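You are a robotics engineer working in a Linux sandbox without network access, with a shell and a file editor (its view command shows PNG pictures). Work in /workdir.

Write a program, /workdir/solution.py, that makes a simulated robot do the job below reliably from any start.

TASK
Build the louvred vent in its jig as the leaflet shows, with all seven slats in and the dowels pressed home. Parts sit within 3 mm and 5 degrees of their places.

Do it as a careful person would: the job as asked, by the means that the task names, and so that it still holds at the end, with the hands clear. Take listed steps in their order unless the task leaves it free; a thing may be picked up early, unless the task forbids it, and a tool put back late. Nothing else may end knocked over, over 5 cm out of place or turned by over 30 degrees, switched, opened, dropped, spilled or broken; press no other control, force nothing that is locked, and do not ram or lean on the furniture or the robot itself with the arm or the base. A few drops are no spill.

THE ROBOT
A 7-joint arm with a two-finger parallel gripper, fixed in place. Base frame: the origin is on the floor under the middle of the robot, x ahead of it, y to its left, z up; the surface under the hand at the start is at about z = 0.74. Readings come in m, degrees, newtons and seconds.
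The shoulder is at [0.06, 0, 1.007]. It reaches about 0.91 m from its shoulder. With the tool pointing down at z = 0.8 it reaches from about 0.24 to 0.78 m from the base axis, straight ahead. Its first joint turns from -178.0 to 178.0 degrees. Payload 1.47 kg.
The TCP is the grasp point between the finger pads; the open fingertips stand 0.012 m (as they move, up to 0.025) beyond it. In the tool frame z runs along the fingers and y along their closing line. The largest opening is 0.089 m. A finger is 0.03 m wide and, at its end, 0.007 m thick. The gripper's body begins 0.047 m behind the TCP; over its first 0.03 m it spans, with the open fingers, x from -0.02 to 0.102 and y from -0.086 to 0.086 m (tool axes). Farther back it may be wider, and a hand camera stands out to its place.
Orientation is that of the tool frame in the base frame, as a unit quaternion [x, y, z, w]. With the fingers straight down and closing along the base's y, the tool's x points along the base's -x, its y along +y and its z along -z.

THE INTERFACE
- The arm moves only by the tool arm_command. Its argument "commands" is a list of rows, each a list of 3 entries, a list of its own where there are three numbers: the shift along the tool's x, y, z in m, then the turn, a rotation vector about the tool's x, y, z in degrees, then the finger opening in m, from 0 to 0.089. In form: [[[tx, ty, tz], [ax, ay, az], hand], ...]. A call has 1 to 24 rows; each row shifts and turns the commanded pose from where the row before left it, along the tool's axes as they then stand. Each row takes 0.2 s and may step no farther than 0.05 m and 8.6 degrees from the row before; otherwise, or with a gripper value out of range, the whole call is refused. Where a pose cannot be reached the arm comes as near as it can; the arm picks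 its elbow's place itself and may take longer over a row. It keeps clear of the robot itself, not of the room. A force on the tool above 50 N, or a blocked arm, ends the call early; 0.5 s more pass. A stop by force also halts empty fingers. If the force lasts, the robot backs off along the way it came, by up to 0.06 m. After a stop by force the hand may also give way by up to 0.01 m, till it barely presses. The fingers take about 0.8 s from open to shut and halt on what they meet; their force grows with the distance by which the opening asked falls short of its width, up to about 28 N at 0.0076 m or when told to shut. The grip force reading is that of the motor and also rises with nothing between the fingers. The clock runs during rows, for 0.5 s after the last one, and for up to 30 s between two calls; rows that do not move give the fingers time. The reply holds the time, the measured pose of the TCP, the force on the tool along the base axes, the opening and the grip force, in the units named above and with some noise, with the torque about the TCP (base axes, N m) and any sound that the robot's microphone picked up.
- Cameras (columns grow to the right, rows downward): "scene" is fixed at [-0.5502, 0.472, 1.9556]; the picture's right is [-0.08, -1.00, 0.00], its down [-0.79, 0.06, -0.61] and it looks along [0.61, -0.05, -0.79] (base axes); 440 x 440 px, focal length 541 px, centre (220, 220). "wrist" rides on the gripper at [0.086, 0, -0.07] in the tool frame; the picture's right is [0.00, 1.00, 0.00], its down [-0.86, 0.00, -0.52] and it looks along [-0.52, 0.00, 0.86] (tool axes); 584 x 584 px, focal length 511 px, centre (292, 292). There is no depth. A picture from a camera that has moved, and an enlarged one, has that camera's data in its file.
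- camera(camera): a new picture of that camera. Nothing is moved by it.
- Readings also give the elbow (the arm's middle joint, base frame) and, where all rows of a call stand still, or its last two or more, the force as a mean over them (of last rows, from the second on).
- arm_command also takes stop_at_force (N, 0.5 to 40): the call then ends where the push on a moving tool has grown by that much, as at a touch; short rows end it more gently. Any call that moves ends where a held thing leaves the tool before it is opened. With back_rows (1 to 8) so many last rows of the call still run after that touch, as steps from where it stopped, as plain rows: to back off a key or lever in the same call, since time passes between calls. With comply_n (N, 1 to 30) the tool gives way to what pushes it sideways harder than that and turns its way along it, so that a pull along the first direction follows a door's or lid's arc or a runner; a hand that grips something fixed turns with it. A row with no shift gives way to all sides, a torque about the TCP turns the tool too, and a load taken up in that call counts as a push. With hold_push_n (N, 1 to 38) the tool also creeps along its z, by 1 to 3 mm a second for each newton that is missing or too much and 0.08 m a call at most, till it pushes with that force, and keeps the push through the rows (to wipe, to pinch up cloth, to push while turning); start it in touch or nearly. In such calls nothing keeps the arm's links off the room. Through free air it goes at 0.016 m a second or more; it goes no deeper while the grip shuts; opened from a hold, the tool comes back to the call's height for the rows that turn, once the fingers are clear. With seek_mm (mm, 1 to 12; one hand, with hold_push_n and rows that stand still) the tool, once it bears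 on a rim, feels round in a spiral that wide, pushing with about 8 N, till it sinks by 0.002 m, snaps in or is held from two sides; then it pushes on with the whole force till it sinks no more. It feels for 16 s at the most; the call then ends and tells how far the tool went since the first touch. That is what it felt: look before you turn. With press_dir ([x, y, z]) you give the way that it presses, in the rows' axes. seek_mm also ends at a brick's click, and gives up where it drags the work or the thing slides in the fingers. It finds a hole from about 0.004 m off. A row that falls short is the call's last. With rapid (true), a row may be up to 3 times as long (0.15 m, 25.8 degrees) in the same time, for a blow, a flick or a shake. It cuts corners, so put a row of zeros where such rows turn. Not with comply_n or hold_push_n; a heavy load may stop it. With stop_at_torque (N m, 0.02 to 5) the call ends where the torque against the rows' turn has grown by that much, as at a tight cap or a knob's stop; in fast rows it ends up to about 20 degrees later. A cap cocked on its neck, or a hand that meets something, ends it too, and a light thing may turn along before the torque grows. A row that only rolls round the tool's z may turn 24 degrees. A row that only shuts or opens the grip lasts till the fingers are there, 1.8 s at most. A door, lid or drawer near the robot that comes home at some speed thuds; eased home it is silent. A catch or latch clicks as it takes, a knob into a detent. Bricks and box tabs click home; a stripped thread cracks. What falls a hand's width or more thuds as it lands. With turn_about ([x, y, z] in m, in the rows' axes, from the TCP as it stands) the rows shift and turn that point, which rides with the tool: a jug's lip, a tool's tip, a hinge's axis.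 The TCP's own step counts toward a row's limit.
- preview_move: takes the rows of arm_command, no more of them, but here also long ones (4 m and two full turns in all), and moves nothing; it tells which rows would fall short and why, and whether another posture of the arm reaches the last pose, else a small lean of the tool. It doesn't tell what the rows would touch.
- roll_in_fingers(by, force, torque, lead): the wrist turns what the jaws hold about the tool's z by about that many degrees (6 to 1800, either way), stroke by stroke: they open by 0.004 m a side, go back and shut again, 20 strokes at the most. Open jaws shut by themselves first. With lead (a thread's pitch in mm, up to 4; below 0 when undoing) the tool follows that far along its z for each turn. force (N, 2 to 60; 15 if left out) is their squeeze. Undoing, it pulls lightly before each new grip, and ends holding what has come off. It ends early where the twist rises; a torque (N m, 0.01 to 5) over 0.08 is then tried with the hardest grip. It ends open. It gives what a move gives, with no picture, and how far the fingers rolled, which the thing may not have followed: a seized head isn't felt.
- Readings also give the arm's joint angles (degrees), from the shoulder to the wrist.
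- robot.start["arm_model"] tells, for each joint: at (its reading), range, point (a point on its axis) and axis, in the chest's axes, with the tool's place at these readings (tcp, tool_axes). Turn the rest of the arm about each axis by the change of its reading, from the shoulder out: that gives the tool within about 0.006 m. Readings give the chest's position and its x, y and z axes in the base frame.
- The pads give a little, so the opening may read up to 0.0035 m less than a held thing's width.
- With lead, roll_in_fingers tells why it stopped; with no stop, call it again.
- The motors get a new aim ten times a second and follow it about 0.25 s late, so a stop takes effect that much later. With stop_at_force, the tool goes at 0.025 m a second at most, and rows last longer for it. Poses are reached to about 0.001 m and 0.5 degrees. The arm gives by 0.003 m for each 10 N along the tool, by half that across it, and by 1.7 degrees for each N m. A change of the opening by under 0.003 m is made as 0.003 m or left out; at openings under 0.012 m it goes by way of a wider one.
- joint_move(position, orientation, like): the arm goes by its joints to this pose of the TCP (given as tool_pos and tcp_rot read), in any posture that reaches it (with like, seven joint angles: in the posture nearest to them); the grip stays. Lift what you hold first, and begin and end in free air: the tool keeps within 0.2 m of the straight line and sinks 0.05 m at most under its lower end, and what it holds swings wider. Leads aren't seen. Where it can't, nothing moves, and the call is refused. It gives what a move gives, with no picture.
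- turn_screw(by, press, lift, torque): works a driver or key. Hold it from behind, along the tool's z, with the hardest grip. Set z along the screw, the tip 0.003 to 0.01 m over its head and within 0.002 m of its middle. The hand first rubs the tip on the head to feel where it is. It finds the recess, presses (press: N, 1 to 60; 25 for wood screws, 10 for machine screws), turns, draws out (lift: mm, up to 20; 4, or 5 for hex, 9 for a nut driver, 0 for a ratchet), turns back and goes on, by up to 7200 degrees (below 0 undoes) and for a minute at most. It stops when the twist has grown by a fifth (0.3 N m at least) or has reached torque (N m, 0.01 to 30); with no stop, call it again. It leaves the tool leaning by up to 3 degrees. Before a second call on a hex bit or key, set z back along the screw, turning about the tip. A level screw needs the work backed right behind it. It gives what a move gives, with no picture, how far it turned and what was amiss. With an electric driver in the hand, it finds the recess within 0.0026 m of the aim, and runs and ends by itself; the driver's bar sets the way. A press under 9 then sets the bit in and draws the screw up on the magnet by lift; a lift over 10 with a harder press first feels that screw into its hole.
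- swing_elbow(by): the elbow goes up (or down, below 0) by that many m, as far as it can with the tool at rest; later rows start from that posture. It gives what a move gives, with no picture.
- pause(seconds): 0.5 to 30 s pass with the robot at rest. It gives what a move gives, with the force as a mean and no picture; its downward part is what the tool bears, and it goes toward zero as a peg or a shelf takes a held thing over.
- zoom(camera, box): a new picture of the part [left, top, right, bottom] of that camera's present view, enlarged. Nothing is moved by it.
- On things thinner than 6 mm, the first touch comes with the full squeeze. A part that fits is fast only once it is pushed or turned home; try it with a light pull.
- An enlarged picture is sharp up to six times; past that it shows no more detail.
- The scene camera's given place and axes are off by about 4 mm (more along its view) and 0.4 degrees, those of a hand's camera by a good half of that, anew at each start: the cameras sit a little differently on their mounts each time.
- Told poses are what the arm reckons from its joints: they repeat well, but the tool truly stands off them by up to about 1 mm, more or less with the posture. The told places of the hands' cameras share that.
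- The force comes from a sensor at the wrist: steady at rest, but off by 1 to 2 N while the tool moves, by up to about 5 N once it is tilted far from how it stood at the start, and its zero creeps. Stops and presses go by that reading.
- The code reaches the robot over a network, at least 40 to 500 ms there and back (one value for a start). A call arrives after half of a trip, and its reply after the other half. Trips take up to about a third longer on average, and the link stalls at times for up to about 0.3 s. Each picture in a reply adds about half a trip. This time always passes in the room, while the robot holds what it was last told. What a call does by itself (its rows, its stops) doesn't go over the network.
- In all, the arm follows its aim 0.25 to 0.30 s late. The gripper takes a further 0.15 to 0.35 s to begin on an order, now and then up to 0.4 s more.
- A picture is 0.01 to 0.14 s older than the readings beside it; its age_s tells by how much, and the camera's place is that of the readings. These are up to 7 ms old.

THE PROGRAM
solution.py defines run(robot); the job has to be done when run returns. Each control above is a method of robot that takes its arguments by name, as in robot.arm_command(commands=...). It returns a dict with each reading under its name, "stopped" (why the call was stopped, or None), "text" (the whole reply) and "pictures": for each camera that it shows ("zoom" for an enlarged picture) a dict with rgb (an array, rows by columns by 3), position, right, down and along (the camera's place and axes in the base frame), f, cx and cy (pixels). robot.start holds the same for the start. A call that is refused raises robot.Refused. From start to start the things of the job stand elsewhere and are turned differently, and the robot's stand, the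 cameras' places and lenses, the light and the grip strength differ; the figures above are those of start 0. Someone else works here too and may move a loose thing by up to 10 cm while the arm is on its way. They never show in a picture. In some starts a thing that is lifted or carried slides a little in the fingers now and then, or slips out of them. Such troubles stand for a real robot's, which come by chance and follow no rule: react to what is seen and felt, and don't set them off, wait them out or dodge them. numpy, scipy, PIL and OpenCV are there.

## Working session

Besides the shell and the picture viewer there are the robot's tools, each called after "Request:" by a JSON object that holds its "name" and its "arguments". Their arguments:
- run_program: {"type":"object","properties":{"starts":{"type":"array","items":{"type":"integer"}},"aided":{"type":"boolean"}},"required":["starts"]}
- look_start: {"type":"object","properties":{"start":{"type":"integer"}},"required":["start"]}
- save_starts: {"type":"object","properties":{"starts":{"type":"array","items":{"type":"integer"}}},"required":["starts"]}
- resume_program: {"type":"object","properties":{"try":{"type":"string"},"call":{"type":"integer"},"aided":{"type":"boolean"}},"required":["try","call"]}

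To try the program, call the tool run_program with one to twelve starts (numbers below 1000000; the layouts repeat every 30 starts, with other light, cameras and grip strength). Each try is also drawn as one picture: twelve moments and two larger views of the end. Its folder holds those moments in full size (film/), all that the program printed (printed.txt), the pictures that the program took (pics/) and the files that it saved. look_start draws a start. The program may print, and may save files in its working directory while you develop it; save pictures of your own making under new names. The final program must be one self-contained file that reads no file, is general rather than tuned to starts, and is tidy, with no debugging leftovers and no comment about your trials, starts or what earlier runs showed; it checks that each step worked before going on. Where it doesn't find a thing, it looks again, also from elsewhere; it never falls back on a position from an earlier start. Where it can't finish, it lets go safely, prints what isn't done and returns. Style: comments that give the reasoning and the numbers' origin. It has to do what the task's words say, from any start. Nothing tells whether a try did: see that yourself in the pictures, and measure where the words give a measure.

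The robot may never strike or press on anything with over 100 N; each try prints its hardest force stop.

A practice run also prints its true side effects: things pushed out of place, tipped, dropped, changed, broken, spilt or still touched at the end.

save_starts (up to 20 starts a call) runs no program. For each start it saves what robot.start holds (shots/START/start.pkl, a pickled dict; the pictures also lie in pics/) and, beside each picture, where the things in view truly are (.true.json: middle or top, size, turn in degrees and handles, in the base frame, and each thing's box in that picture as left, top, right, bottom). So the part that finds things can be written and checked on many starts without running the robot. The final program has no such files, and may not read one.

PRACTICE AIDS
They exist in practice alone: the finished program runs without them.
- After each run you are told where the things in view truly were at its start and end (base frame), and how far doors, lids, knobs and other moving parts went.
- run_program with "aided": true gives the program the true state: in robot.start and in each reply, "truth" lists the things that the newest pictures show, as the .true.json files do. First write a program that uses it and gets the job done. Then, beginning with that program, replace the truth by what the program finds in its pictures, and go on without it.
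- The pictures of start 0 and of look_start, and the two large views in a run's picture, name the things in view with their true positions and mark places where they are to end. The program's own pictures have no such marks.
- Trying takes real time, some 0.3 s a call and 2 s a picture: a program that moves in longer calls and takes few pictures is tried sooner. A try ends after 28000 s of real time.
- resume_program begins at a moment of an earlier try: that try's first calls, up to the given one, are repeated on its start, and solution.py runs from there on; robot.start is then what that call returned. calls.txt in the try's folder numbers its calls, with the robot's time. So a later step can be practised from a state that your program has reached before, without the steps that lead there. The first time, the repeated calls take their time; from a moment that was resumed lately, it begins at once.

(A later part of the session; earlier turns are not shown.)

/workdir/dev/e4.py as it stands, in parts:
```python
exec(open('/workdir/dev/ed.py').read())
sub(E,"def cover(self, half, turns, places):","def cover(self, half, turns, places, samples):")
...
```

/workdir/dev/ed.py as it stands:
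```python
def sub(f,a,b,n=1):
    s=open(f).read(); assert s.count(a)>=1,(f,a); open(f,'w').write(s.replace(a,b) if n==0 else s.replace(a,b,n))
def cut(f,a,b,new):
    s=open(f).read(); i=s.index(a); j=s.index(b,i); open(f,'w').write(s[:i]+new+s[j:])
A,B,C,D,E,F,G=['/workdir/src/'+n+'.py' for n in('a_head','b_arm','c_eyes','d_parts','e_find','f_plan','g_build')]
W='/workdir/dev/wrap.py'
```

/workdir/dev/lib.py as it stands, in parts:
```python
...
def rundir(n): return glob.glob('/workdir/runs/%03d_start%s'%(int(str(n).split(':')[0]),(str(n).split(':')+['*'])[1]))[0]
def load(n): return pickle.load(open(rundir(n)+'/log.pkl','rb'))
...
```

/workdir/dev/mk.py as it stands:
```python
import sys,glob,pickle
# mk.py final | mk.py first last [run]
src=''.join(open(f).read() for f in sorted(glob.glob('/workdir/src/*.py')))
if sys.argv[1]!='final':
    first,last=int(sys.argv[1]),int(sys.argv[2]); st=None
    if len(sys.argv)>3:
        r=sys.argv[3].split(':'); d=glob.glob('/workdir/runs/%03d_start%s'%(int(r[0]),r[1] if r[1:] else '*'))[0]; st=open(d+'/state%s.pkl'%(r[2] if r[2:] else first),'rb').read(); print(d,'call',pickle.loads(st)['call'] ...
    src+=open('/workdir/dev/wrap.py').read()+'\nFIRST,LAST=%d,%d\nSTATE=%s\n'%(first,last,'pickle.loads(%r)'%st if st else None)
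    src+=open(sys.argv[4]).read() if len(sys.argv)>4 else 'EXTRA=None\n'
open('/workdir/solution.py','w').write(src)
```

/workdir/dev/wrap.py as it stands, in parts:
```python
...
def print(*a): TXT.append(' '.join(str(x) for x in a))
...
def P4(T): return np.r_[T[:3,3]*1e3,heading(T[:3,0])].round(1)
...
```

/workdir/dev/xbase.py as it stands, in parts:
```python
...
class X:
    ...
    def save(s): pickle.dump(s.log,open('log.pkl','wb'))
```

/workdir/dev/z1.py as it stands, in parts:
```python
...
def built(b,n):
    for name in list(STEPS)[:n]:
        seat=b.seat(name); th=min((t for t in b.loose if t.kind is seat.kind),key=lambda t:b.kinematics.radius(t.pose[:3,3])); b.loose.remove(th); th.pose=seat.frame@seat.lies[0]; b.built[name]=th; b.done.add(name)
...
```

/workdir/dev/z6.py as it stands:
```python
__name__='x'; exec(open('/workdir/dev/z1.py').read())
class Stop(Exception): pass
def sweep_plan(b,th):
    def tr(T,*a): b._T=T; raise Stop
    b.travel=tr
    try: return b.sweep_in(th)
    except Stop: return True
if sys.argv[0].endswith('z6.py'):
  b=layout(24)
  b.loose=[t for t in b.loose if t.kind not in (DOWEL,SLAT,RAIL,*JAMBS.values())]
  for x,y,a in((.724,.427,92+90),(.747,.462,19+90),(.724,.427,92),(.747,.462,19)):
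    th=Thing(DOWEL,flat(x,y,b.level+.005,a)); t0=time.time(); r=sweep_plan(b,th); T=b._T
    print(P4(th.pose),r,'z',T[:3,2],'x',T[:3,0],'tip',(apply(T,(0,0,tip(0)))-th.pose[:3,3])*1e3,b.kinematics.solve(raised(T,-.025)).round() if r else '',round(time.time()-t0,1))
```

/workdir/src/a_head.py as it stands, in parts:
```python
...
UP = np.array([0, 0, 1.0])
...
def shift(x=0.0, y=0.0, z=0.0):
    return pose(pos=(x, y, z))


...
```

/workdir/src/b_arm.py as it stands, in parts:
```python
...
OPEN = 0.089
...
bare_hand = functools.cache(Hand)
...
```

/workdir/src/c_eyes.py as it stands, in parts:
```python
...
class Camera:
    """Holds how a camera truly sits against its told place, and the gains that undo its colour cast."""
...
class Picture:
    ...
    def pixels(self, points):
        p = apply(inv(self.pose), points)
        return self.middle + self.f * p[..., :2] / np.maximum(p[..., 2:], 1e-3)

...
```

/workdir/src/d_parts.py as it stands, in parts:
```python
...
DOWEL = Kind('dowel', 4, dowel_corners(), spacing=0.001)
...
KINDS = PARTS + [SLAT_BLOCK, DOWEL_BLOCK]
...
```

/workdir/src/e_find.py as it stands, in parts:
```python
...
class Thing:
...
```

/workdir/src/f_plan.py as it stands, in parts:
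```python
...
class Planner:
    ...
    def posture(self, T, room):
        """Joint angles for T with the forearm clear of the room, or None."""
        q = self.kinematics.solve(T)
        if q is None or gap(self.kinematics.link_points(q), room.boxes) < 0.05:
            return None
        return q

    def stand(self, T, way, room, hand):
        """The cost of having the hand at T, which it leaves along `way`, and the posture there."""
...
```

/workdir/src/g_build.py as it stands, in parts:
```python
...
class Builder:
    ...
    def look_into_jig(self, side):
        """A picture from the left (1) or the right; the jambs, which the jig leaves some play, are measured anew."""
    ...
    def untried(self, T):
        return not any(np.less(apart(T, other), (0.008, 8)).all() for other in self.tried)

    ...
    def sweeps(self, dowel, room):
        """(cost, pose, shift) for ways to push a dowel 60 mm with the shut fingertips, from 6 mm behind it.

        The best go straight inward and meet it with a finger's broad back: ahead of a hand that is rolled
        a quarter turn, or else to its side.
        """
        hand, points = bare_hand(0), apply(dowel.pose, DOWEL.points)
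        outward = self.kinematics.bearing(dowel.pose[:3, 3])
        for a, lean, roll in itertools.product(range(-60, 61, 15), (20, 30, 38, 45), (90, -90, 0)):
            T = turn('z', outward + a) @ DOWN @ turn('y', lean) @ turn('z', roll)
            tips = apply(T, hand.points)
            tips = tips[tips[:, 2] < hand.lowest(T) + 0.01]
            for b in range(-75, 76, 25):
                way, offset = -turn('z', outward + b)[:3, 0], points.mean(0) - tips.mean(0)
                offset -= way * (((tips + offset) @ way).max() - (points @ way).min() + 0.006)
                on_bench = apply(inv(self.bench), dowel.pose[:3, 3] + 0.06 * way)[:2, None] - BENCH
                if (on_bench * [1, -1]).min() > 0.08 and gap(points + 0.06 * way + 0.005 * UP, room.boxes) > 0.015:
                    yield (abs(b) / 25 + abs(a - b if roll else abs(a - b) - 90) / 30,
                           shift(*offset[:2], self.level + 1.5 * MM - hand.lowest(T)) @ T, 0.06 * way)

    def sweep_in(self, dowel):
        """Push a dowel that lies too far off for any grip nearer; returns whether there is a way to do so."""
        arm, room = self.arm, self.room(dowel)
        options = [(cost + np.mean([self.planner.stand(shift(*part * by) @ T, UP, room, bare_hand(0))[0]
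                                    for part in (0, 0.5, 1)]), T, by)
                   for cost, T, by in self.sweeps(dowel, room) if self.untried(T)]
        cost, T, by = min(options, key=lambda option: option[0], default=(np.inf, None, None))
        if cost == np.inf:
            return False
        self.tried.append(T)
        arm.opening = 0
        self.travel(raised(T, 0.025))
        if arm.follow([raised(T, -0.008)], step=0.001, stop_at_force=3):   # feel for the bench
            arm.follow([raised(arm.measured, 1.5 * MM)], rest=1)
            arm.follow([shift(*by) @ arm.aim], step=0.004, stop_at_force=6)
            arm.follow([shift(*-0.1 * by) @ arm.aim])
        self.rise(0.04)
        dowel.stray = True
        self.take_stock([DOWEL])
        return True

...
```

Request:
{"name": "run_program", "arguments": {"starts": [54,169,226,218]}}

```text
start 54: the program ran to its end; ended at 70 s after 30 calls; force stops 0; side effects: none; picture: runs/061_start54/film.png
truly, at the start (base frame, m): jamb middle [0.238, 0.489, 0.763], turned -149.0 degrees; end rail middle [0.368, 0.186, 0.763], turned -37.0 degrees; cover strip middle [-0.025, 0.678, 0.747], turned 37.0 degrees; jamb middle [0.157, 0.541, 0.763], turned -129.0 degrees; end rail middle [0.466, 0.121, 0.763], turned 46.0 degrees; cover strip middle [0.08, 0.619, 0.747], turned -124.0 degrees; slat middle [0.637, 0.298, 0.773], turned -45.0 degrees; slat middle [0.617, 0.275, 0.773], turned -45.0 degrees; slat middle [0.592, 0.255, 0.773], turned -45.0 degrees; slat middle [0.572, 0.232, 0.773], turned -45.0 degrees; slat middle [0.551, 0.209, 0.773], turned -45.0 degrees; slat middle [0.527, 0.189, 0.773], turned -45.0 degrees; slat middle [0.506, 0.166, 0.773], turned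 -45.0 degrees; dowel middle [0.724, 0.427, 0.745], turned 92.0 degrees; dowel middle [0.413, 0.063, 0.745], turned -14.0 degrees; dowel middle [0.473, 0.049, 0.745], turned -40.0 degrees
truly, at the end (base frame, m): jamb middle [0.238, 0.489, 0.763], turned -149.0 degrees; end rail middle [0.368, 0.186, 0.763], turned -37.0 degrees; jamb middle [0.157, 0.541, 0.763], turned -129.0 degrees; end rail middle [0.466, 0.121, 0.763], turned 46.0 degrees; cover strip middle [0.08, 0.619, 0.747], turned -124.0 degrees; slat middle [0.637, 0.298, 0.773], turned -45.0 degrees; slat middle [0.617, 0.275, 0.773], turned -45.0 degrees; slat middle [0.592, 0.255, 0.773], turned -45.0 degrees; slat middle [0.572, 0.232, 0.773], turned -45.0 degrees; slat middle [0.551, 0.209, 0.773], turned -45.0 degrees; slat middle [0.527, 0.189, 0.773], turned -45.0 degrees; slat middle [0.506, 0.166, 0.773], turned -45.0 degrees; dowel middle [0.724, 0.427, 0.745], turned 92.0 degrees; dowel middle [0.413, 0.063, 0.745], turned -14.0 degrees; dowel middle [0.473, 0.049, 0.745], turned -40.0 degrees; dowel middle [0.681, 0.371, 0.745], turned -129.0 degrees
END call 30 t 69.2 real 76

start 169: the program ran to its end; ended at 234 s after 85 calls; force stops 0; side effects: none; picture: runs/061_start169/film.png
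truly, at the start (base frame, m): jamb middle [0.187, 0.573, 0.763], turned -124.0 degrees; end rail middle [0.453, 0.109, 0.763], turned -141.0 degrees; cover strip middle [0.059, 0.673, 0.747], turned 44.0 degrees; jamb middle [0.125, 0.657, 0.763], turned 44.0 degrees; end rail middle [0.4, 0.236, 0.763], turned 43.0 degrees; cover strip middle [0.062, 0.799, 0.747], turned 38.0 degrees; slat middle [0.595, 0.393, 0.773], turned -41.0 degrees; slat middle [0.576, 0.369, 0.773], turned -41.0 degrees; slat middle [0.553, 0.348, 0.773], turned -41.0 degrees; slat middle [0.534, 0.324, 0.773], turned -41.0 degrees; slat middle [0.515, 0.299, 0.773], turned -41.0 degrees; slat middle [0.491, 0.278, 0.773], turned -41.0 degrees; slat middle [0.472, 0.254, 0.773], turned -41.0 degrees; dowel middle [0.327, 0.241, 0.745], turned 97.0 degrees; dowel middle [0.512, 0.115, 0.745], turned 75.0 degrees; dowel middle [0.673, 0.518, 0.745], turned 19.0 degrees
truly, at the end (base frame, m): jamb middle [0.187, 0.573, 0.763], turned -124.0 degrees; end rail middle [0.453, 0.109, 0.763], turned -141.0 degrees; cover strip middle [0.059, 0.673, 0.747], turned 44.0 degrees; jamb middle [0.125, 0.657, 0.763], turned 44.0 degrees; end rail middle [0.4, 0.236, 0.763], turned 43.0 degrees; cover strip middle [0.062, 0.799, 0.747], turned 38.0 degrees; slat middle [0.472, 0.254, 0.773], turned -41.0 degrees; dowel middle [0.327, 0.241, 0.745], turned 97.0 degrees; dowel middle [0.512, 0.115, 0.745], turned 75.0 degrees; dowel middle [0.584, 0.475, 0.745], turned -156.0 degrees
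Trouble no clear way was found; END call 85 t 233.4 real 258

start 226: the program ran to its end; ended at 292 s after 117 calls; force stops 0; side effects: none; picture: runs/061_start226/film.png
truly, at the start (base frame, m): jamb middle [0.406, 0.569, 0.763], turned 133.0 degrees; end rail middle [0.348, 0.135, 0.763], turned -141.0 degrees; cover strip middle [0.076, 0.686, 0.747], turned 36.0 degrees; jamb middle [0.105, 0.545, 0.763], turned -132.0 degrees; end rail middle [0.419, 0.146, 0.763], turned 46.0 degrees; cover strip middle [0.172, 0.514, 0.747], turned 50.0 degrees; slat middle [0.566, 0.361, 0.773], turned -44.0 degrees; slat middle [0.546, 0.338, 0.773], turned -44.0 degrees; slat middle [0.522, 0.318, 0.773], turned -44.0 degrees; slat middle [0.501, 0.294, 0.773], turned -44.0 degrees; slat middle [0.481, 0.271, 0.773], turned -44.0 degrees; slat middle [0.457, 0.251, 0.773], turned -44.0 degrees; slat middle [0.437, 0.228, 0.773], turned -44.0 degrees; dowel middle [0.494, 0.005, 0.745], turned -68.0 degrees; dowel middle [0.789, 0.371, 0.745], turned 118.0 degrees; dowel middle [0.33, 0.225, 0.745], turned -148.0 degrees
truly, at the end (base frame, m): jamb middle [0.406, 0.569, 0.763], turned 133.0 degrees; end rail middle [0.348, 0.135, 0.763], turned -141.0 degrees; cover strip middle [0.076, 0.686, 0.747], turned 36.0 degrees; jamb middle [0.105, 0.545, 0.763], turned -132.0 degrees; end rail middle [0.419, 0.146, 0.763], turned 46.0 degrees; cover strip middle [0.172, 0.514, 0.747], turned 50.0 degrees; slat middle [0.566, 0.361, 0.773], turned -44.0 degrees; slat middle [0.546, 0.338, 0.773], turned -44.0 degrees; slat middle [0.522, 0.318, 0.773], turned -44.0 degrees; slat middle [0.501, 0.294, 0.773], turned -44.0 degrees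; slat middle [0.481, 0.271, 0.773], turned -44.0 degrees; slat middle [0.457, 0.251, 0.773], turned -44.0 degrees; slat middle [0.437, 0.228, 0.773], turned -44.0 degrees; dowel middle [0.494, 0.005, 0.745], turned -68.0 degrees; dowel middle [0.767, 0.433, 0.745], turned -71.0 degrees; dowel middle [0.33, 0.225, 0.745], turned -148.0 degrees
END call 117 t 291.6 real 289

start 218: the program ran to its end; ended at 280 s after 118 calls; force stops 0; side effects: none; picture: runs/061_start218/film.png
truly, at the start (base frame, m): jamb middle [0.228, 0.526, 0.763], turned -133.0 degrees; end rail middle [0.616, 0.026, 0.763], turned 42.0 degrees; cover strip middle [0.133, 0.586, 0.747], turned 47.0 degrees; jamb middle [0.195, 0.563, 0.763], turned -135.0 degrees; end rail middle [0.491, 0.204, 0.763], turned 32.0 degrees; cover strip middle [0.105, 0.737, 0.747], turned -131.0 degrees; slat middle [0.718, 0.343, 0.773], turned -46.0 degrees; slat middle [0.697, 0.32, 0.773], turned -46.0 degrees; slat middle [0.672, 0.302, 0.773], turned -46.0 degrees; slat middle [0.651, 0.279, 0.773], turned -46.0 degrees; slat middle [0.63, 0.256, 0.773], turned -46.0 degrees; slat middle [0.605, 0.237, 0.773], turned -46.0 degrees; slat middle [0.584, 0.215, 0.773], turned -46.0 degrees; dowel middle [0.382, 0.168, 0.745], turned 6.0 degrees; dowel middle [0.574, 0.379, 0.745], turned -3.0 degrees; dowel middle [0.844, 0.189, 0.745], turned 119.0 degrees
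truly, at the end (base frame, m): jamb middle [0.228, 0.526, 0.763], turned -133.0 degrees; cover strip middle [0.133, 0.586, 0.747], turned 47.0 degrees; jamb middle [0.195, 0.563, 0.763], turned -135.0 degrees; cover strip middle [0.105, 0.737, 0.747], turned -131.0 degrees; slat middle [0.718, 0.343, 0.773], turned -46.0 degrees; slat middle [0.697, 0.32, 0.773], turned -46.0 degrees; slat middle [0.672, 0.302, 0.773], turned -46.0 degrees; slat middle [0.651, 0.279, 0.773], turned -46.0 degrees; slat middle [0.63, 0.256, 0.773], turned -46.0 degrees; slat middle [0.605, 0.237, 0.773], turned -46.0 degrees; slat middle [0.584, 0.215, 0.773], turned -46.0 degrees; dowel middle [0.382, 0.168, 0.745], turned 6.0 degrees; dowel middle [0.574, 0.379, 0.745], turned -3.0 degrees; dowel middle [0.765, 0.102, 0.745], turned 118.0 degrees
END call 118 t 280.0 real 289
```

```bash
cd /workdir && for s in 54 169 226 218; do echo == $s; grep -n -A40 -m1 "^SWEEP" runs/061_start$s/log.txt | grep -v "  at \|fit " | cut -c1-260 | head -16; grep "^SWE" runs/061_start$s/log.txt | cut -c1-300; done
```

```text
== 54
22:SWEEP [ 723.8  426.9  745.1 -176.4] r 0.7889755766779116
23-SWEPT False [([681.0, 371.0, 745.0, 142.0], np.float64(0.723)), ([724.0, 427.0, 745.0, -176.0], np.float64(0.789)), ([413.0, 62.0, 745.0, 76.0], np.float64(0.359)), ([473.0, 48.0, 745.0, 51.0], np.float64(0.415))]  
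24-SWEEP [ 723.8  426.9  745.1 -176.4] r 0.7889755766779116
25-SWEPT False [([681.0, 371.0, 745.0, 142.0], np.float64(0.723)), ([724.0, 427.0, 745.0, -176.0], np.float64(0.789)), ([413.0, 62.0, 745.0, 76.0], np.float64(0.359)), ([473.0, 48.0, 745.0, 51.0], np.float64(0.415))]  
26-SWEEP [ 723.8  426.9  745.1 -176.4] r 0.7889755766779116
27-SWEPT False [([681.0, 371.0, 745.0, 142.0], np.float64(0.723)), ([724.0, 427.0, 745.0, -176.0], np.float64(0.789)), ([413.0, 62.0, 745.0, 76.0], np.float64(0.359)), ([473.0, 48.0, 745.0, 51.0], np.float64(0.415))]  
28-END call 30 t 69.2 real 76
SWEEP [ 723.8  426.9  745.1 -176.4] r 0.7889755766779116
SWEPT False [([681.0, 371.0, 745.0, 142.0], np.float64(0.723)), ([724.0, 427.0, 745.0, -176.0], np.float64(0.789)), ([413.0, 62.0, 745.0, 76.0], np.float64(0.359)), ([473.0, 48.0, 745.0, 51.0], np.float64(0.415))]  
SWEEP [ 723.8  426.9  745.1 -176.4] r 0.7889755766779116
SWEPT False [([681.0, 371.0, 745.0, 142.0], np.float64(0.723)), ([724.0, 427.0, 745.0, -176.0], np.float64(0.789)), ([413.0, 62.0, 745.0, 76.0], np.float64(0.359)), ([473.0, 48.0, 745.0, 51.0], np.float64(0.415))]  
SWEEP [ 723.8  426.9  745.1 -176.4] r 0.7889755766779116
SWEPT False [([681.0, 371.0, 745.0, 142.0], np.float64(0.723)), ([724.0, 427.0, 745.0, -176.0], np.float64(0.789)), ([413.0, 62.0, 745.0, 76.0], np.float64(0.359)), ([473.0, 48.0, 745.0, 51.0], np.float64(0.415))]  
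== 169
22:SWEEP [672.4 517.6 744.7 110.1] r 0.8016410552781846
24-    call 32 t 93.2 F [0.2, -0.8, -0.1] M [0.11, 0.0, 0.05] w 0.0 
25-    call 33 t 95.5 F [0.1, -0.9, 0.5] M [0.12, -0.01, 0.06] w 0.0 stopped in row 8: the force on the tool changed by as much as was aske
26-    call 35 t 100.3 F [0.5, -0.2, 1.8] M [0.13, -0.03, 0.04] w 0.0 
27-    call 37 t 103.9 F [0.1, -0.9, -0.3] M [0.12, -0.01, 0.06] w 0.0 
28-TAKE stock pic 12 ['dowel']
29-    call 39 t 110.4 F [0.1, -1.2, -0.1] M [0.15, -0.01, 0.1] w 0.0889 
30-    call 40 t 111.4 F [0.2, -1.2, -0.2] M [0.16, 0.0, 0.1] w 0.0889 
39-STOCK [('cover strip', 59, 673, 747, -136), ('cover strip', 61, 799, 747, -142), ('left jamb', 186, 572, 763, 56), ('end rail', 399, 236, 763, 132), ('end rail', 453, 108, 763, 129), ('right jamb', 124, 657, 763, -136), ('dowel block', 608, 205, 750, 45), (
40-SWEPT True [([632.0, 497.0, 745.0, 114.0], np.float64(0.757)), ([498.0, 454.0, 745.0, 57.0], np.float64(0.63)), ([327.0, 240.0, 745.0, -173.0], np.float64(0.359)), ([512.0, 115.0, 745.0, 165.0], np.float64(0.466))] [ 689.25  531.83  765.83 -137.77   63.93  
41-SWEEP [631.9 496.7 744.7 114.2] r 0.7572328047186007
42-Trouble no clear way was found
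43-    call 58 t 163.7 F [-0.2, 0.2, -0.4] M [0.0, -0.04, -0.01] w 0.0 
44-SWEEP [631.9 496.7 744.7 114.2] r 0.7572328047186007
46-    call 61 t 190.1 F [-0.2, -0.3, -0.1] M [0.04, -0.04, 0.0] w 0.0 
47-    call 62 t 192.1 F [-0.3, -0.3, 0.4] M [0.01, -0.02, 0.0] w 0.0 stopped in row 7: the force on the tool changed by as much as was aske
SWEEP [672.4 517.6 744.7 110.1] r 0.8016410552781846
SWEPT True [([632.0, 497.0, 745.0, 114.0], np.float64(0.757)), ([498.0, 454.0, 745.0, 57.0], np.float64(0.63)), ([327.0, 240.0, 745.0, -173.0], np.float64(0.359)), ([512.0, 115.0, 745.0, 165.0], np.float64(0.466))] [ 689.25  531.83  765.83 -137.77   63.93  -17.13] [ 0.38  0.32 -0.87]
SWEEP [631.9 496.7 744.7 114.2] r 0.7572328047186007
SWEEP [631.9 496.7 744.7 114.2] r 0.7572328047186007
SWEPT True [([583.0, 475.0, 745.0, 114.0], np.float64(0.706)), ([512.0, 115.0, 745.0, 165.0], np.float64(0.466)), ([327.0, 241.0, 745.0, -174.0], np.float64(0.359)), ([498.0, 454.0, 745.0, 57.0], np.float64(0.63))] [ 653.55  500.84  769.83 -129.43  -92.31  -34.68] [ 0.16  0.47 -0.87]
== 226
22:SWEEP [ 789.6  371.1  745.1 -152.9] r 0.8184895440289908
23-    SWING 2 [19. 72. 15. 51. 30. 24. 28.] [26. 72.  0. 49. 50. 28. 21.] [26. 72.  0. 49. 50. 28. 20.]
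25-    call 34 t 87.7 F [-0.7, 0.5, 0.4] M [-0.09, -0.06, -0.09] w 0.0 
26-    call 35 t 89.9 F [-0.2, 0.1, 0.6] M [-0.03, -0.04, -0.03] w 0.0 stopped in row 8: the force on the tool changed by as much as was aske
27-    call 37 t 94.7 F [-0.4, 0.6, 0.1] M [-0.07, -0.07, -0.06] w 0.0 
28-    call 39 t 98.1 F [-0.8, 0.4, -0.1] M [-0.05, -0.12, -0.09] w 0.0 
29-TAKE stock pic 12 ['dowel']
38-STOCK [('cover strip', 76, 686, 747, -144), ('cover strip', 172, 514, 747, 50), ('end rail', 348, 136, 763, 129), ('end rail', 420, 146, 763, 136), ('left jamb', 407, 569, 763, -47), ('right jamb', 105, 545, 763, 48), ('dowel block', 609, 135, 750, 45), ('s
39-SWEPT True [([494.0, 4.0, 745.0, -157.0], np.float64(0.434)), ([694.0, 281.0, 745.0, 125.0], np.float64(0.694)), ([805.0, 337.0, 745.0, -155.0], np.float64(0.818)), ([330.0, 225.0, 745.0, 122.0], np.float64(0.351))] [ 791.63  398.54  763.8  -130.4    38.68 
40-SWEEP [ 805.4  337.2  745.1 -154.8] r 0.8180933054788148
42-    call 62 t 162.7 F [-0.6, -0.1, 0.1] M [-0.01, -0.07, -0.03] w 0.0 
43-    call 63 t 164.6 F [-0.2, 0.4, 0.9] M [-0.02, -0.04, -0.02] w 0.0 stopped in row 6: the force on the tool changed by as much as was aske
44-    call 65 t 169.3 F [-0.5, 0.3, -0.1] M [-0.03, -0.08, -0.06] w 0.0 
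45-    call 67 t 172.7 F [-0.5, 0.6, -0.1] M [-0.06, -0.06, -0.07] w 0.0 
46-TAKE stock pic 20 ['dowel']
55-STOCK [('cover strip', 76, 686, 747, -144), ('cover strip', 172, 514, 747, 50), ('end rail', 419, 147, 763, 136), ('left jamb', 407, 569, 763, -47), ('end rail', 348, 136, 763, 129), ('right jamb', 105, 545, 763, 48), ('dowel block', 609, 135, 750, 45), ('s
SWEEP [ 789.6  371.1  745.1 -152.9] r 0.8184895440289908
SWEPT True [([494.0, 4.0, 745.0, -157.0], np.float64(0.434)), ([694.0, 281.0, 745.0, 125.0], np.float64(0.694)), ([805.0, 337.0, 745.0, -155.0], np.float64(0.818)), ([330.0, 225.0, 745.0, 122.0], np.float64(0.351))] [ 791.63  398.54  763.8  -130.4    38.68  -16.02] [ 0.39  0.59 -0.71]
SWEEP [ 805.4  337.2  745.1 -154.8] r 0.8180933054788148
SWEPT True [([494.0, 5.0, 745.0, -158.0], np.float64(0.435)), ([694.0, 281.0, 745.0, 125.0], np.float64(0.694)), ([330.0, 225.0, 745.0, 123.0], np.float64(0.351)), ([519.0, 406.0, 745.0, 136.0], np.float64(0.613))] [ 827.25  319.56  769.46 -133.46  -68.5   -55.28] [ 0.41  0.57 -0.71]
SWEEP [694.1 281.1 745.1 125.2] r 0.6936297938704176
SWEPT True [([654.0, 259.0, 745.0, 126.0], np.float64(0.648)), ([494.0, 5.0, 745.0, -157.0], np.float64(0.434)), ([330.0, 225.0, 745.0, 124.0], np.float64(0.351)), ([388.0, 272.0, 745.0, 136.0], np.float64(0.427))] [ 714.9   290.34  766.92 -136.22   88.63  -15.63] [ 0.31  0.14 -0.94]
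== 218
22:SWEEP [ 844.1  189.2  745.  -153.6] r 0.8064510684137499
24-    call 33 t 89.4 F [-0.3, -0.4, 0.4] M [0.03, -0.01, 0.08] w 0.0 
25-    call 34 t 91.6 F [-0.7, -1.1, 1.5] M [0.12, -0.03, 0.14] w 0.0 stopped in row 8: the force on the tool changed by as much as was aske
26-    call 36 t 96.3 F [1.0, -0.3, 2.9] M [0.03, -0.02, 0.06] w 0.0 
27-    call 38 t 99.7 F [-0.3, -0.8, 0.2] M [0.08, -0.04, 0.1] w 0.0 
28-TAKE stock pic 12 ['dowel']
37-STOCK [('cover strip', 104, 737, 747, 49), ('end rail', 616, 26, 763, 131), ('cover strip', 132, 586, 747, 47), ('end rail', 490, 205, 763, 122), ('left jamb', 228, 527, 763, 47), ('right jamb', 195, 564, 763, 45), ('dowel block', 679, 135, 750, 45), ('slat
38-SWEPT True [([382.0, 168.0, 745.0, 93.0], np.float64(0.363)), ([574.0, 379.0, 745.0, 87.0], np.float64(0.638)), ([800.0, 178.0, 745.0, -145.0], np.float64(0.761)), ([476.0, 106.0, 745.0, 77.0], np.float64(0.429))] [ 873.51  199.03  765.04 -104.21  106.85  -
39-SWEEP [ 800.   177.8  745.  -144.6] r 0.7608649099745997
41-    call 62 t 167.8 F [-0.5, -1.0, 0.3] M [0.09, -0.06, 0.04] w 0.0 
42-    call 63 t 169.4 F [-0.8, -1.3, 1.3] M [0.1, -0.05, 0.06] w 0.0 stopped in row 5: the force on the tool changed by as much as was aske
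43-    call 65 t 174.1 F [-0.6, -0.6, 0.3] M [0.06, -0.08, 0.02] w 0.0 
44-    call 67 t 177.3 F [-0.4, -0.9, 0.5] M [0.07, -0.05, 0.04] w 0.0 
45-TAKE stock pic 20 ['dowel']
54-STOCK [('cover strip', 105, 737, 747, 49), ('cover strip', 133, 586, 747, 47), ('end rail', 617, 26, 763, 131), ('end rail', 491, 205, 763, 122), ('right jamb', 195, 564, 763, 45), ('left jamb', 228, 527, 763, 47), ('dowel block', 680, 135, 750, 45), ('slat
55-SWEPT True [([382.0, 168.0, 745.0, 96.0], np.float64(0.363)), ([476.0, 106.0, 745.0, 73.0], np.float64(0.429)), ([575.0, 379.0, 745.0, 86.0], np.float64(0.639)), ([760.0, 144.0, 745.0, -147.0], np.float64(0.715))] [ 822.93  195.16  766.13 -139.33   59.84  -
SWEEP [ 844.1  189.2  745.  -153.6] r 0.8064510684137499
SWEPT True [([382.0, 168.0, 745.0, 93.0], np.float64(0.363)), ([574.0, 379.0, 745.0, 87.0], np.float64(0.638)), ([800.0, 178.0, 745.0, -145.0], np.float64(0.761)), ([476.0, 106.0, 745.0, 77.0], np.float64(0.429))] [ 873.51  199.03  765.04 -104.21  106.85  -36.79] [ 0.62 -0.02 -0.79]
SWEEP [ 800.   177.8  745.  -144.6] r 0.7608649099745997
SWEPT True [([382.0, 168.0, 745.0, 96.0], np.float64(0.363)), ([476.0, 106.0, 745.0, 73.0], np.float64(0.429)), ([575.0, 379.0, 745.0, 86.0], np.float64(0.639)), ([760.0, 144.0, 745.0, -147.0], np.float64(0.715))] [ 822.93  195.16  766.13 -139.33   59.84  -16.03] [ 0.36  0.34 -0.87]
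SWEEP [ 760.2  144.2  745.  -147.3] r 0.7147131100532491
SWEPT True [([382.0, 168.0, 745.0, 96.0], np.float64(0.363)), ([765.0, 103.0, 745.0, -154.0], np.float64(0.712)), ([475.0, 106.0, 745.0, 76.0], np.float64(0.428)), ([574.0, 379.0, 745.0, 86.0], np.float64(0.639))] [776.75 175.86 769.56 164.62 -49.32  29.03] [ 0.29 -0.19 -0.94]
```

```bash
cd /workdir && sed -n 1,200p src/e_find.py; tail -45 runs/061_start226/log.txt | cut -c1-200 | grep -v "^    at"
```

```text
# ---------------------------------------------------------------------------- finding things

class Thing:
    def __init__(self, kind, T, stray=False):
        self.kind, self.pose = kind, T
        self.stray = stray   # it has fallen and may lie any way up
        self.short = 0.0     # how far it stays before home, once it is built in

    @property
    def boxes(self):
        return [(self.pose, self.kind.half)]

    @property
    def play(self):
        """How far it may be off sideways when the fingers come in: a slat on end leans by 6 degrees in its slot."""
        return 0.013 if self.kind is SLAT and abs(self.pose[2, 0]) > 0.99 else 0

    def overlaps(self, boxes):
        core = self.kind.points * (1 - 2 * MM / self.kind.half)
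        axis = np.outer(np.linspace(-0.9, 0.9, 40), self.kind.half * [1, 0, 0])
        return gap(apply(self.pose, np.vstack([core, axis])), boxes) < -0.5 * MM


def boxes_of(things):
    return [B for thing in things for B in thing.boxes]


def wood_like(rgb, red, camera):
    """Which of these balanced colours may be red wood, or pale wood.

    (G - B) / (G + B) is 0.14 or more in wood and 0.09 at most in the jig's brown plate. (R - G) / (R + G) is
    0.21 to 0.24 in red wood and 0.06 to 0.16 in pale; where red is overexposed it does not tell.
    """
    r, g, b = np.moveaxis(rgb, -1, 0) + 1
    return ((g - b) / (g + b) > 0.115) & ((((r - g) / (r + g) > 0.185) == red) | (r > 250 * camera.gain[0]))


def wood_share(kind, T, half, pictures):
    """How much of the top of a box at T has this kind's colour. A dowel in the shade passes for red wood."""
    u, v = np.meshgrid(np.linspace(-0.9, 0.9, 30), [-0.4, 0.14, 0.4])
    points = apply(T, np.dstack([u, v, np.ones_like(u)]) * half)
    rgb = np.vstack([picture.sample(points, np.eye(3)).reshape(-1, 3) for picture in pictures])
    rgb, camera = rgb[np.isfinite(rgb[:, 0])], pictures[0].camera
    alike = wood_like(rgb, kind.red, camera) | wood_like(rgb, kind.red or kind is DOWEL, camera)
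    return (alike | (rgb[:, 0] > 249 * camera.gain[0])).mean() if len(rgb) else 0.0


def find_jig(pictures, level, shoulder):
    """The jig anywhere in reach, to a centimetre or so, or None."""
    plan = Plan(pictures, shift(z=level + PLATE + JIG_RIM_Z), (-0.3, 0.9), (-0.85, 0.85), 0.004, YELLOW)
    (score, T), = plan.search(JIG_RIMS, range(0, 180, 2), 1)
    if score < 0.42:   # other things reach about 0.35, the jig 0.55 and more
        return None
    away = T[:3, 0] @ (T[:3, 3] - shoulder) > 0
    return T @ turn('z', 0 if away else 180) @ shift(z=-JIG_RIM_Z)


def find_leaflet(pictures, bench, area):
    """Its foot shows as a long bright edge just above the bench; so does the bench's front, which is left out."""
    foot = face_edges(rectangle((0, 0.1), (-0.21, 0.21)), 0)
    plan = Plan(pictures, bench @ shift(z=0.004), (0, area[0][1]), area[1], 0.003, BRIGHT)
    fits = [fit(LEAFLET_EDGES, T, pictures, [0.004, 0.012, 0.001, 0, 0.5, 1], BRIGHT)
            for _, T in plan.search(foot[foot[:, 0, 0] < 0.01], np.arange(-60, 61, 1.0), 8)]
    T, share, _ = max(fits, key=lambda result: result[1])
    return T if share > 0.55 else None


def right_way_round(kind, T, pictures, screens=()):
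    """Whether a part that stands at T is as T says. Of a jamb's mouths 0.27 or more show then, else 0.04 at most."""
    if kind not in JAMB_SIDES:
        return True
    return fit(jamb_mouths(JAMB_SIDES[kind]), T, pictures, np.zeros(6), RED, screens)[1] > 0.13


def jamb_like(T, pictures, spread):
    """Which jamb this is, its pose and the share of its edges that show."""
    guesses = [(kind, *fit(kind.edges, T @ turn('z', flip), pictures, spread, kind.tint)[:2])
               for kind, flip in itertools.product(JAMB_SIDES, (0, 180))]
    return max((guess for guess in guesses if right_way_round(*guess[:2], pictures)), key=lambda guess: guess[2],
               default=(JAMBS[1], T, 0.0))


def candidates(kind, pictures, bench, area, height):
    """(score, thing) for what looks like this kind, standing with its middle at this height."""
    half = kind.half
    rim_z = 0 if kind is DOWEL else half[2] - (0.7 * MM if kind is SLAT else 0)
    rim = face_edges(rectangle((-half[0], half[0]), (-half[1], half[1])), 0, 0.002)
    step = min(10, np.degrees(0.0035 / half[:2].max()))
    plan = Plan(pictures, bench @ shift(z=height + rim_z), *area, 0.002, kind.tint)
    for score, T in plan.search(rim, np.arange(0, 180, step), 40):
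        T = T @ shift(z=-rim_z)
        if score > 0.42 and wood_share(kind, T, half, pictures) > 0.8:
            yield score, Thing(kind, T)


def find_slat_block(slats, pictures, bench):
    """While it holds slats they hide much of it, so try it under them, slot by slot."""
    fits = []
    for slot in SLOTS:
        T = slats[0].pose @ shift(y=-slot)
        T[2, 3] = bench[2, 3] + SLAT_BLOCK.half[2]
        inside = sum(abs(apply(inv(T), slat.pose[:3, 3])[1]) < SLAT_BLOCK.half[1] for slat in slats)
        T, share, _ = fit(SLAT_BLOCK.edges, T, pictures, [0.002, 0.001, 0, 0, 0, 0.5], WOOD, boxes_of(slats))
        fits.append((inside + share, T))
    return Thing(SLAT_BLOCK, max(fits, key=lambda result: result[0])[1])


def find_things(pictures, bench, area, wanted, taken):
    """The loose things on the bench. wanted tells how many of each kind; taken are boxes where none can be."""
    found, wanted = [], dict(wanted)
    for kinds in ((JAMBS[1], STRIP, RAIL), (SLAT, DOWEL_BLOCK, SLAT_BLOCK), (DOWEL,)):
        options = [option for kind in kinds for option in
                   candidates(kind, pictures, bench, area, kind.half[2] + (SLOT_FLOOR if kind is SLAT else 0))]
        for score, thing in sorted(options, key=lambda option: -option[0]):
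            kind = thing.kind
            others = [other for other in found if {kind, other.kind} != {SLAT, SLAT_BLOCK}]
            if thing.overlaps(taken + boxes_of(others)):
                continue
            spread = [2 * MM, 2 * MM, 0, 0, 0, np.degrees(1.5 * MM / kind.half[:2].max())]
            if kind in JAMB_SIDES:
                thing.kind, thing.pose, share = jamb_like(thing.pose, pictures, spread)
            else:
                edges = SLAT_TOP if kind is SLAT else kind.edges
                thing.pose, share, _ = fit(edges, thing.pose, pictures, spread, kind.tint, taken + boxes_of(found))
            # Look-alikes reach 0.8 among the red things and 1.2 among the pale; the real ones 1.2 and 1.35 or more.
            if wanted[thing.kind] and score + share > (1.0 if kind.red else 1.28):
                wanted[thing.kind] -= 1
                found.append(thing)
        slats = [thing for thing in found if thing.kind is SLAT]
        if slats and wanted[SLAT_BLOCK]:
            found.append(find_slat_block(slats, pictures, bench))
            wanted[SLAT_BLOCK] = 0
    return found


class Leftovers:
    """The wood in the pictures that no known thing accounts for, in which to find a part that has fallen.

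    A pixel counts 1 if it may be such a part, -1 if it cannot be, and 0 if it may as well be something known.
    """

    def __init__(self, pictures, red, bench, alike, unlike):
        self.bench, self.views = bench, []
        alike = [(B, half + 1.5 * MM) for B, half in alike]
        top = placed(bench, [box(*BENCH, (-0.01, 0))])
        for picture in pictures:
            rgb = cv2.blur(picture.rgb, (3, 3))[::2, ::2] * picture.camera.gain
            rays = (np.indices(rgb.shape[:2]).reshape(2, -1)[::-1].T * 2 - picture.middle) / picture.f
            rays = np.c_[rays, np.ones(len(rays))] @ picture.pose[:3, :3].T
            to_alike, to_unlike, to_bench = (first_hit(picture.pose[:3, 3], rays, boxes).reshape(rgb.shape[:2])
                                             for boxes in (alike, unlike, top))
            wood = wood_like(rgb, red, picture.camera) & (rgb[..., 0] - rgb[..., 2] > 25)
            known = (np.isfinite(to_alike) | np.isinf(to_bench)
                     | np.isfinite(to_unlike) & wood_like(rgb, not red, picture.camera))
            value = np.where(wood, 1 - known, -1) * np.isfinite(rgb[..., 0])
            self.views.append((picture, np.pad(value, 1), np.pad(np.min([to_alike, to_unlike, to_bench], 0), 1)))

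    def values(self, points):
        """For each picture: its camera's place, the points' depths, and their counts, 0 where they are hidden."""
        for picture, value, free in self.views:
            column, row = np.moveaxis(np.clip(picture.pixels(points) / 2 + 1.5, 0, len(value) - 1).astype(int), -1, 0)
            eye = picture.pose[:3, 3]
            depth = np.maximum((points - eye) @ picture.pose[:3, 2], 0.05)
            yield eye, depth, value[row, column] * (depth < free[row, column] + 3 * MM)

    def cover(self, half, turns, places, samples):
        """For each pose of a box, the counts summed over its silhouettes; its largest face, 0.45 m off, makes one."""
        normals = np.vstack([np.eye(3), -np.eye(3)])
        areas = half.prod() / np.tile(half, 2) / (half.prod() / half.min())
        faces = np.repeat(np.arange(6), np.ceil(samples * areas).astype(int))
        spread = (np.outer(np.arange(len(faces)), (0.8192, 0.6710, 0.5497)) % 1) * 2 - 1   # an even scatter
        points = np.where(normals[faces], normals[faces], spread) * half
        weights = (areas / np.bincount(faces))[faces]
        total = np.zeros(len(places))
        for eye, depth, value in self.values(points @ turns.transpose(0, 2, 1) + places[:, None]):
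            toward = np.einsum('ti,tij->tj', eye - places, turns)
            shown = (np.maximum(toward @ normals.T - np.tile(half, 2), 0)[:, faces] * value)
            total += (shown * (0.45 / depth) ** 2 / depth) @ weights
        return total

    def search(self, half, guesses, anywhere=True):
        """The pose in which a box covers the most, near one of the guesses or anywhere on the bench, and that cover."""
        rng, poses = np.random.default_rng(0), [T @ turn('x', a) for T in guesses for a in range(0, 180, 15)]
        if anywhere:
            points = apply(self.bench, rng.uniform(*np.array([*BENCH, (0, 0.075)]).T, (400000, 3)))
            values = np.array([value for *_, value in self.values(points)])
            points = points[(values.sum(0) > 1) & (values.sum(0) > 0.6 * np.abs(values).sum(0))]
            pairs = points[rng.integers(len(points), size=(30000, 2))] if len(points) else np.empty((0, 2, 3))
            length = np.linalg.norm(pairs[:, 1] - pairs[:, 0], axis=1)
            for a, b in pairs[(length > half[0] / 2) & (length < 2 * half[0])][:2500]:
                pitch = np.degrees(np.arcsin((a - b)[2] / np.linalg.norm(b - a)))
                poses.append(flat(*(a + b) / 2, heading(b - a)) @ turn('y', pitch) @ turn('x', rng.uniform(0, 180)))
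        if not poses:
            return None, 0.0
        turns, places = np.array(poses)[:, :3, :3], np.array(poses)[:, :3, 3]
        spread = np.array([half[0] / 6, 0.006, 0.006, 0.35, 0.008 / half[0], 0.008 / half[0]])
        for scatter in np.r_[np.geomspace(1, 0.05, 16), 0]:
            places[:, 2] = np.maximum(places[:, 2], self.bench[2, 3] + np.abs(turns[:, 2]) @ half)
STOCK [('cover strip', 76, 686, 747, -144), ('cover strip', 172, 514, 747, 50), ('end rail', 348, 136, 763, 129), ('end rail', 420, 146, 763, 136), ('left jamb', 407, 569, 763, -47), ('right jamb', 10
SWEPT True [([494.0, 4.0, 745.0, -157.0], np.float64(0.434)), ([694.0, 281.0, 745.0, 125.0], np.float64(0.694)), ([805.0, 337.0, 745.0, -155.0], np.float64(0.818)), ([330.0, 225.0, 745.0, 122.0], np.f
SWEEP [ 805.4  337.2  745.1 -154.8] r 0.8180933054788148
    call 62 t 162.7 F [-0.6, -0.1, 0.1] M [-0.01, -0.07, -0.03] w 0.0 
    call 63 t 164.6 F [-0.2, 0.4, 0.9] M [-0.02, -0.04, -0.02] w 0.0 stopped in row 6: the force on the tool changed by as much as was aske
    call 65 t 169.3 F [-0.5, 0.3, -0.1] M [-0.03, -0.08, -0.06] w 0.0 
    call 67 t 172.7 F [-0.5, 0.6, -0.1] M [-0.06, -0.06, -0.07] w 0.0 
TAKE stock pic 20 ['dowel']
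STOCK [('cover strip', 76, 686, 747, -144), ('cover strip', 172, 514, 747, 50), ('end rail', 419, 147, 763, 136), ('left jamb', 407, 569, 763, -47), ('end rail', 348, 136, 763, 129), ('right jamb', 10
SWEPT True [([494.0, 5.0, 745.0, -158.0], np.float64(0.435)), ([694.0, 281.0, 745.0, 125.0], np.float64(0.694)), ([330.0, 225.0, 745.0, 123.0], np.float64(0.351)), ([519.0, 406.0, 745.0, 136.0], np.fl
SWEEP [694.1 281.1 745.1 125.2] r 0.6936297938704176
    SWING 4 [ 45.  52. -27.  82.  35.  34.  70.] [24. 48.  0. 84. -0. 29. 90.] [24. 48.  0. 84. -0. 29. 90.]
    call 94 t 247.8 F [-0.6, 0.3, -0.2] M [-0.05, -0.09, -0.03] w 0.0 
    call 95 t 250.1 F [-0.7, 0.2, 0.1] M [-0.03, -0.09, 0.0] w 0.0 stopped in row 9: the force on the tool changed by as much as was aske
    call 97 t 254.9 F [0.4, 0.3, 1.6] M [-0.01, -0.11, 0.01] w 0.0 
    call 99 t 259.8 F [-0.5, -0.2, -0.3] M [0.04, -0.1, 0.01] w 0.0 
TAKE stock pic 28 ['dowel']
STOCK [('cover strip', 76, 686, 747, -144), ('cover strip', 172, 514, 747, 50), ('end rail', 420, 146, 763, 136), ('end rail', 348, 136, 763, 129), ('left jamb', 407, 569, 763, -47), ('right jamb', 10
SWEPT True [([654.0, 259.0, 745.0, 126.0], np.float64(0.648)), ([494.0, 5.0, 745.0, -157.0], np.float64(0.434)), ([330.0, 225.0, 745.0, 124.0], np.float64(0.351)), ([388.0, 272.0, 745.0, 136.0], np.fl
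END call 117 t 291.6 real 289
```

```bash
cd /workdir && cat > dev/z8.py <<'E'
exec(open('/workdir/dev/lib.py').read())
from PIL import Image
L=load('61:226'); ims=[]
st=pickle.load(open(rundir('61:226')+'/stateS20.pkl','rb'))
cam=Camera(); cam.error=st['err']; cam.gain=st['gain']
for n in range(20,28):
    p=Picture(L[n]['data'],cam); uv=p.pixels(np.array([[.767,.433,.745]]))[0]
    print(n,uv)
    if 0<uv[0]<584 and 0<uv[1]<584:
        im=np.ascontiguousarray(L[n]['data']['rgb'].astype(np.uint8)); cv2.circle(im,(int(uv[0]),int(uv[1])),30,(0,255,255),1); ims.append(im)
Image.fromarray(np.hstack(ims[:3])).save('/tmp/m.png')
E
python dev/z8.py
```

```text
20 [-194.3479   60.5645]
21 [ 19.504  197.3197]
22 [394.9542  57.5022]
23 [ 315.9261 -225.4557]
24 [932.524   64.8075]
25 [785.156  225.9569]
26 [1026.4772  590.3807]
27 [1158.2091  595.4125]
```

View /tmp/m.png

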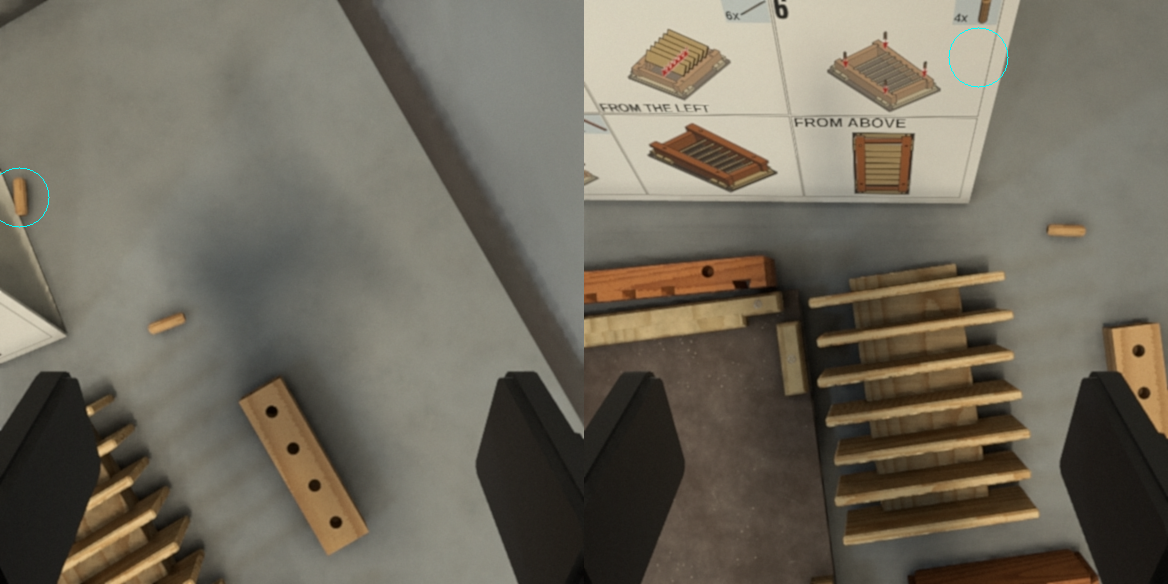

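```bash
cd /workdir && python - <<'E'
exec(open('/workdir/dev/ed.py').read())
sub(G,'for b in range(-75, 76, 25):','for b in range(-45, 46, 15):')
sub(G,'itertools.product(range(-60, 61, 15), (20, 30, 38, 45), (90, -90, 0))','itertools.product(range(-60, 61, 10), (20, 30, 38, 45), (90, -90, 0))')
sub(G,'''        options = [(cost + np.mean([self.planner.stand(shift(*part * by) @ T, UP, room, bare_hand(0))[0]
                                    for part in (0, 0.5, 1)]), T, by)
                   for cost, T, by in self.sweeps(dowel, room) if self.untried(T)]
''','''        options = [(cost + np.mean([self.planner.stand(shift(*part * by) @ T, UP, room, bare_hand(0))[0]
                                    for part in (0, 0.5, 1)]), T, by) for cost, T, by in self.sweeps(dowel, room)
                   if self.untried(T) and self.planner.posture(T, room) is not None]
''')
E
cat > dev/z9.py <<'E'
__name__='x'; exec(open('/workdir/dev/z6.py').read())
d=pickle.load(open(sorted(glob.glob(rundir('61:54')+'/state0.pkl'))[0],'rb'))
r=R(); r.start=pickle.load(open('/workdir/shots/24/start.pkl','rb')); r.start.update(d['model']); b=Builder(r)
K={k.name:k for k in KINDS}; b.level,b.jig,b.leaflet=d['level'],d['jig'],d['leaflet']; b.loose=[Thing(K[t[0]],*t[1:]) for t in d['loose']]
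built(b,14); print(list(b.built),[(t.kind.name,P4(t.pose)) for t in b.loose])
th=[t for t in b.loose if t.kind is DOWEL][0]
for k in range(5):
    t0=time.time(); r=sweep_plan(b,th); print(r,b._T[:3,2] if r else '',b._T[:3,3] if r else '',round(time.time()-t0,1))
f=lambda t:(t.kind.name,t.pose,t.stray)
d.update(loose=[f(t) for t in b.loose],built={n:f(t) for n,t in b.built.items()},call=507,opening=OPEN)
pickle.dump(d,open(rundir('61:54')+'/stateH.pkl','wb'))
E
OMP_NUM_THREADS=1 python dev/z9.py; cat > dev/x11.py <<'E'

def EXTRA(b):
    b.arm.aim=b.arm.measured
    b.look_into_jig(1)
E
python dev/mk.py 14 17 61:54:H dev/x11.py
```

```text
['left jamb', 'right jamb', 'near rail', 'far rail', 'slat 1', 'slat 2', 'slat 3', 'slat 4', 'slat 5', 'slat 6', 'slat 7', 'near left dowel', 'far left dowel', 'near right dowel'] [('cover strip', array([ -25.97,  678.51,  747.1 , -142.52])), ('cover strip', array([ 79.28, 619.99, 747.1 ,  56.6 ])), ('dowel block', array([643.12,  98.95, 750.1 ,  44.85])), ('slat block', array([571.58, 232.12, 752.1 , 135.36])), ('dowel', array([ 723.79,  426.91,  745.1 , -176.44]))]
True [ 0.324   0.6285 -0.7071] [0.7446 0.4451 0.7888] 3.9
True [ 0.324   0.6285 -0.7071] [0.7343 0.4474 0.7888] 3.4
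True [ 0.4282  0.5627 -0.7071] [0.7422 0.4456 0.7888] 3.5
True [ 0.2099  0.6752 -0.7071] [0.7368 0.4476 0.7888] 3.8
True [ 0.2099  0.6752 -0.7071] [0.7467 0.4445 0.7888] 3.7
/workdir/runs/061_start54 call 507
```

Request:
{"name": "resume_program", "arguments": {"try": "060_start54", "call": 507}}

```text
start 54: the program ran to its end; ended at 1542 s after 187 calls; force stops 0; side effects: none; picture: runs/062_start54/film.png
truly, at the start (base frame, m): jamb middle [0.238, 0.489, 0.763], turned -149.0 degrees; end rail middle [0.368, 0.186, 0.763], turned -37.0 degrees; cover strip middle [-0.025, 0.678, 0.747], turned 37.0 degrees; jamb middle [0.157, 0.541, 0.763], turned -129.0 degrees; end rail middle [0.466, 0.121, 0.763], turned 46.0 degrees; cover strip middle [0.08, 0.619, 0.747], turned -124.0 degrees; slat middle [0.637, 0.298, 0.773], turned -45.0 degrees; slat middle [0.617, 0.275, 0.773], turned -45.0 degrees; slat middle [0.592, 0.255, 0.773], turned -45.0 degrees; slat middle [0.572, 0.232, 0.773], turned -45.0 degrees; slat middle [0.551, 0.209, 0.773], turned -45.0 degrees; slat middle [0.527, 0.189, 0.773], turned -45.0 degrees; slat middle [0.506, 0.166, 0.773], turned -45.0 degrees; dowel middle [0.724, 0.427, 0.745], turned 92.0 degrees; dowel middle [0.413, 0.063, 0.745], turned -14.0 degrees; dowel middle [0.473, 0.049, 0.745], turned -40.0 degrees
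truly, at the end (base frame, m): jamb middle [0.288, 0.419, 0.775], turned -135.0 degrees; end rail middle [0.254, 0.268, 0.775], turned 45.0 degrees; cover strip middle [0.407, 0.301, 0.805], turned -135.0 degrees; jamb middle [0.405, 0.303, 0.775], turned -135.0 degrees; end rail middle [0.439, 0.453, 0.775], turned 45.0 degrees; cover strip middle [0.286, 0.422, 0.805], turned -135.0 degrees; slat middle [0.413, 0.426, 0.777], turned 135.0 degrees; slat middle [0.391, 0.404, 0.777], turned 135.0 degrees; slat middle [0.369, 0.382, 0.777], turned 135.0 degrees; slat middle [0.346, 0.361, 0.777], turned 135.0 degrees; slat middle [0.325, 0.338, 0.777], turned 135.0 degrees; slat middle [0.303, 0.317, 0.777], turned 135.0 degrees; slat middle [0.281, 0.295, 0.777], turned 135.0 degrees; dowel middle [0.482, 0.374, 0.797], turned -171.0 degrees; dowel middle [0.212, 0.347, 0.797], turned 38.0 degrees; dowel middle [0.36, 0.496, 0.797], turned 45.0 degrees
Trouble: the part slipped out of the fingers.; END call 694 t 1541.0 real 1895
```

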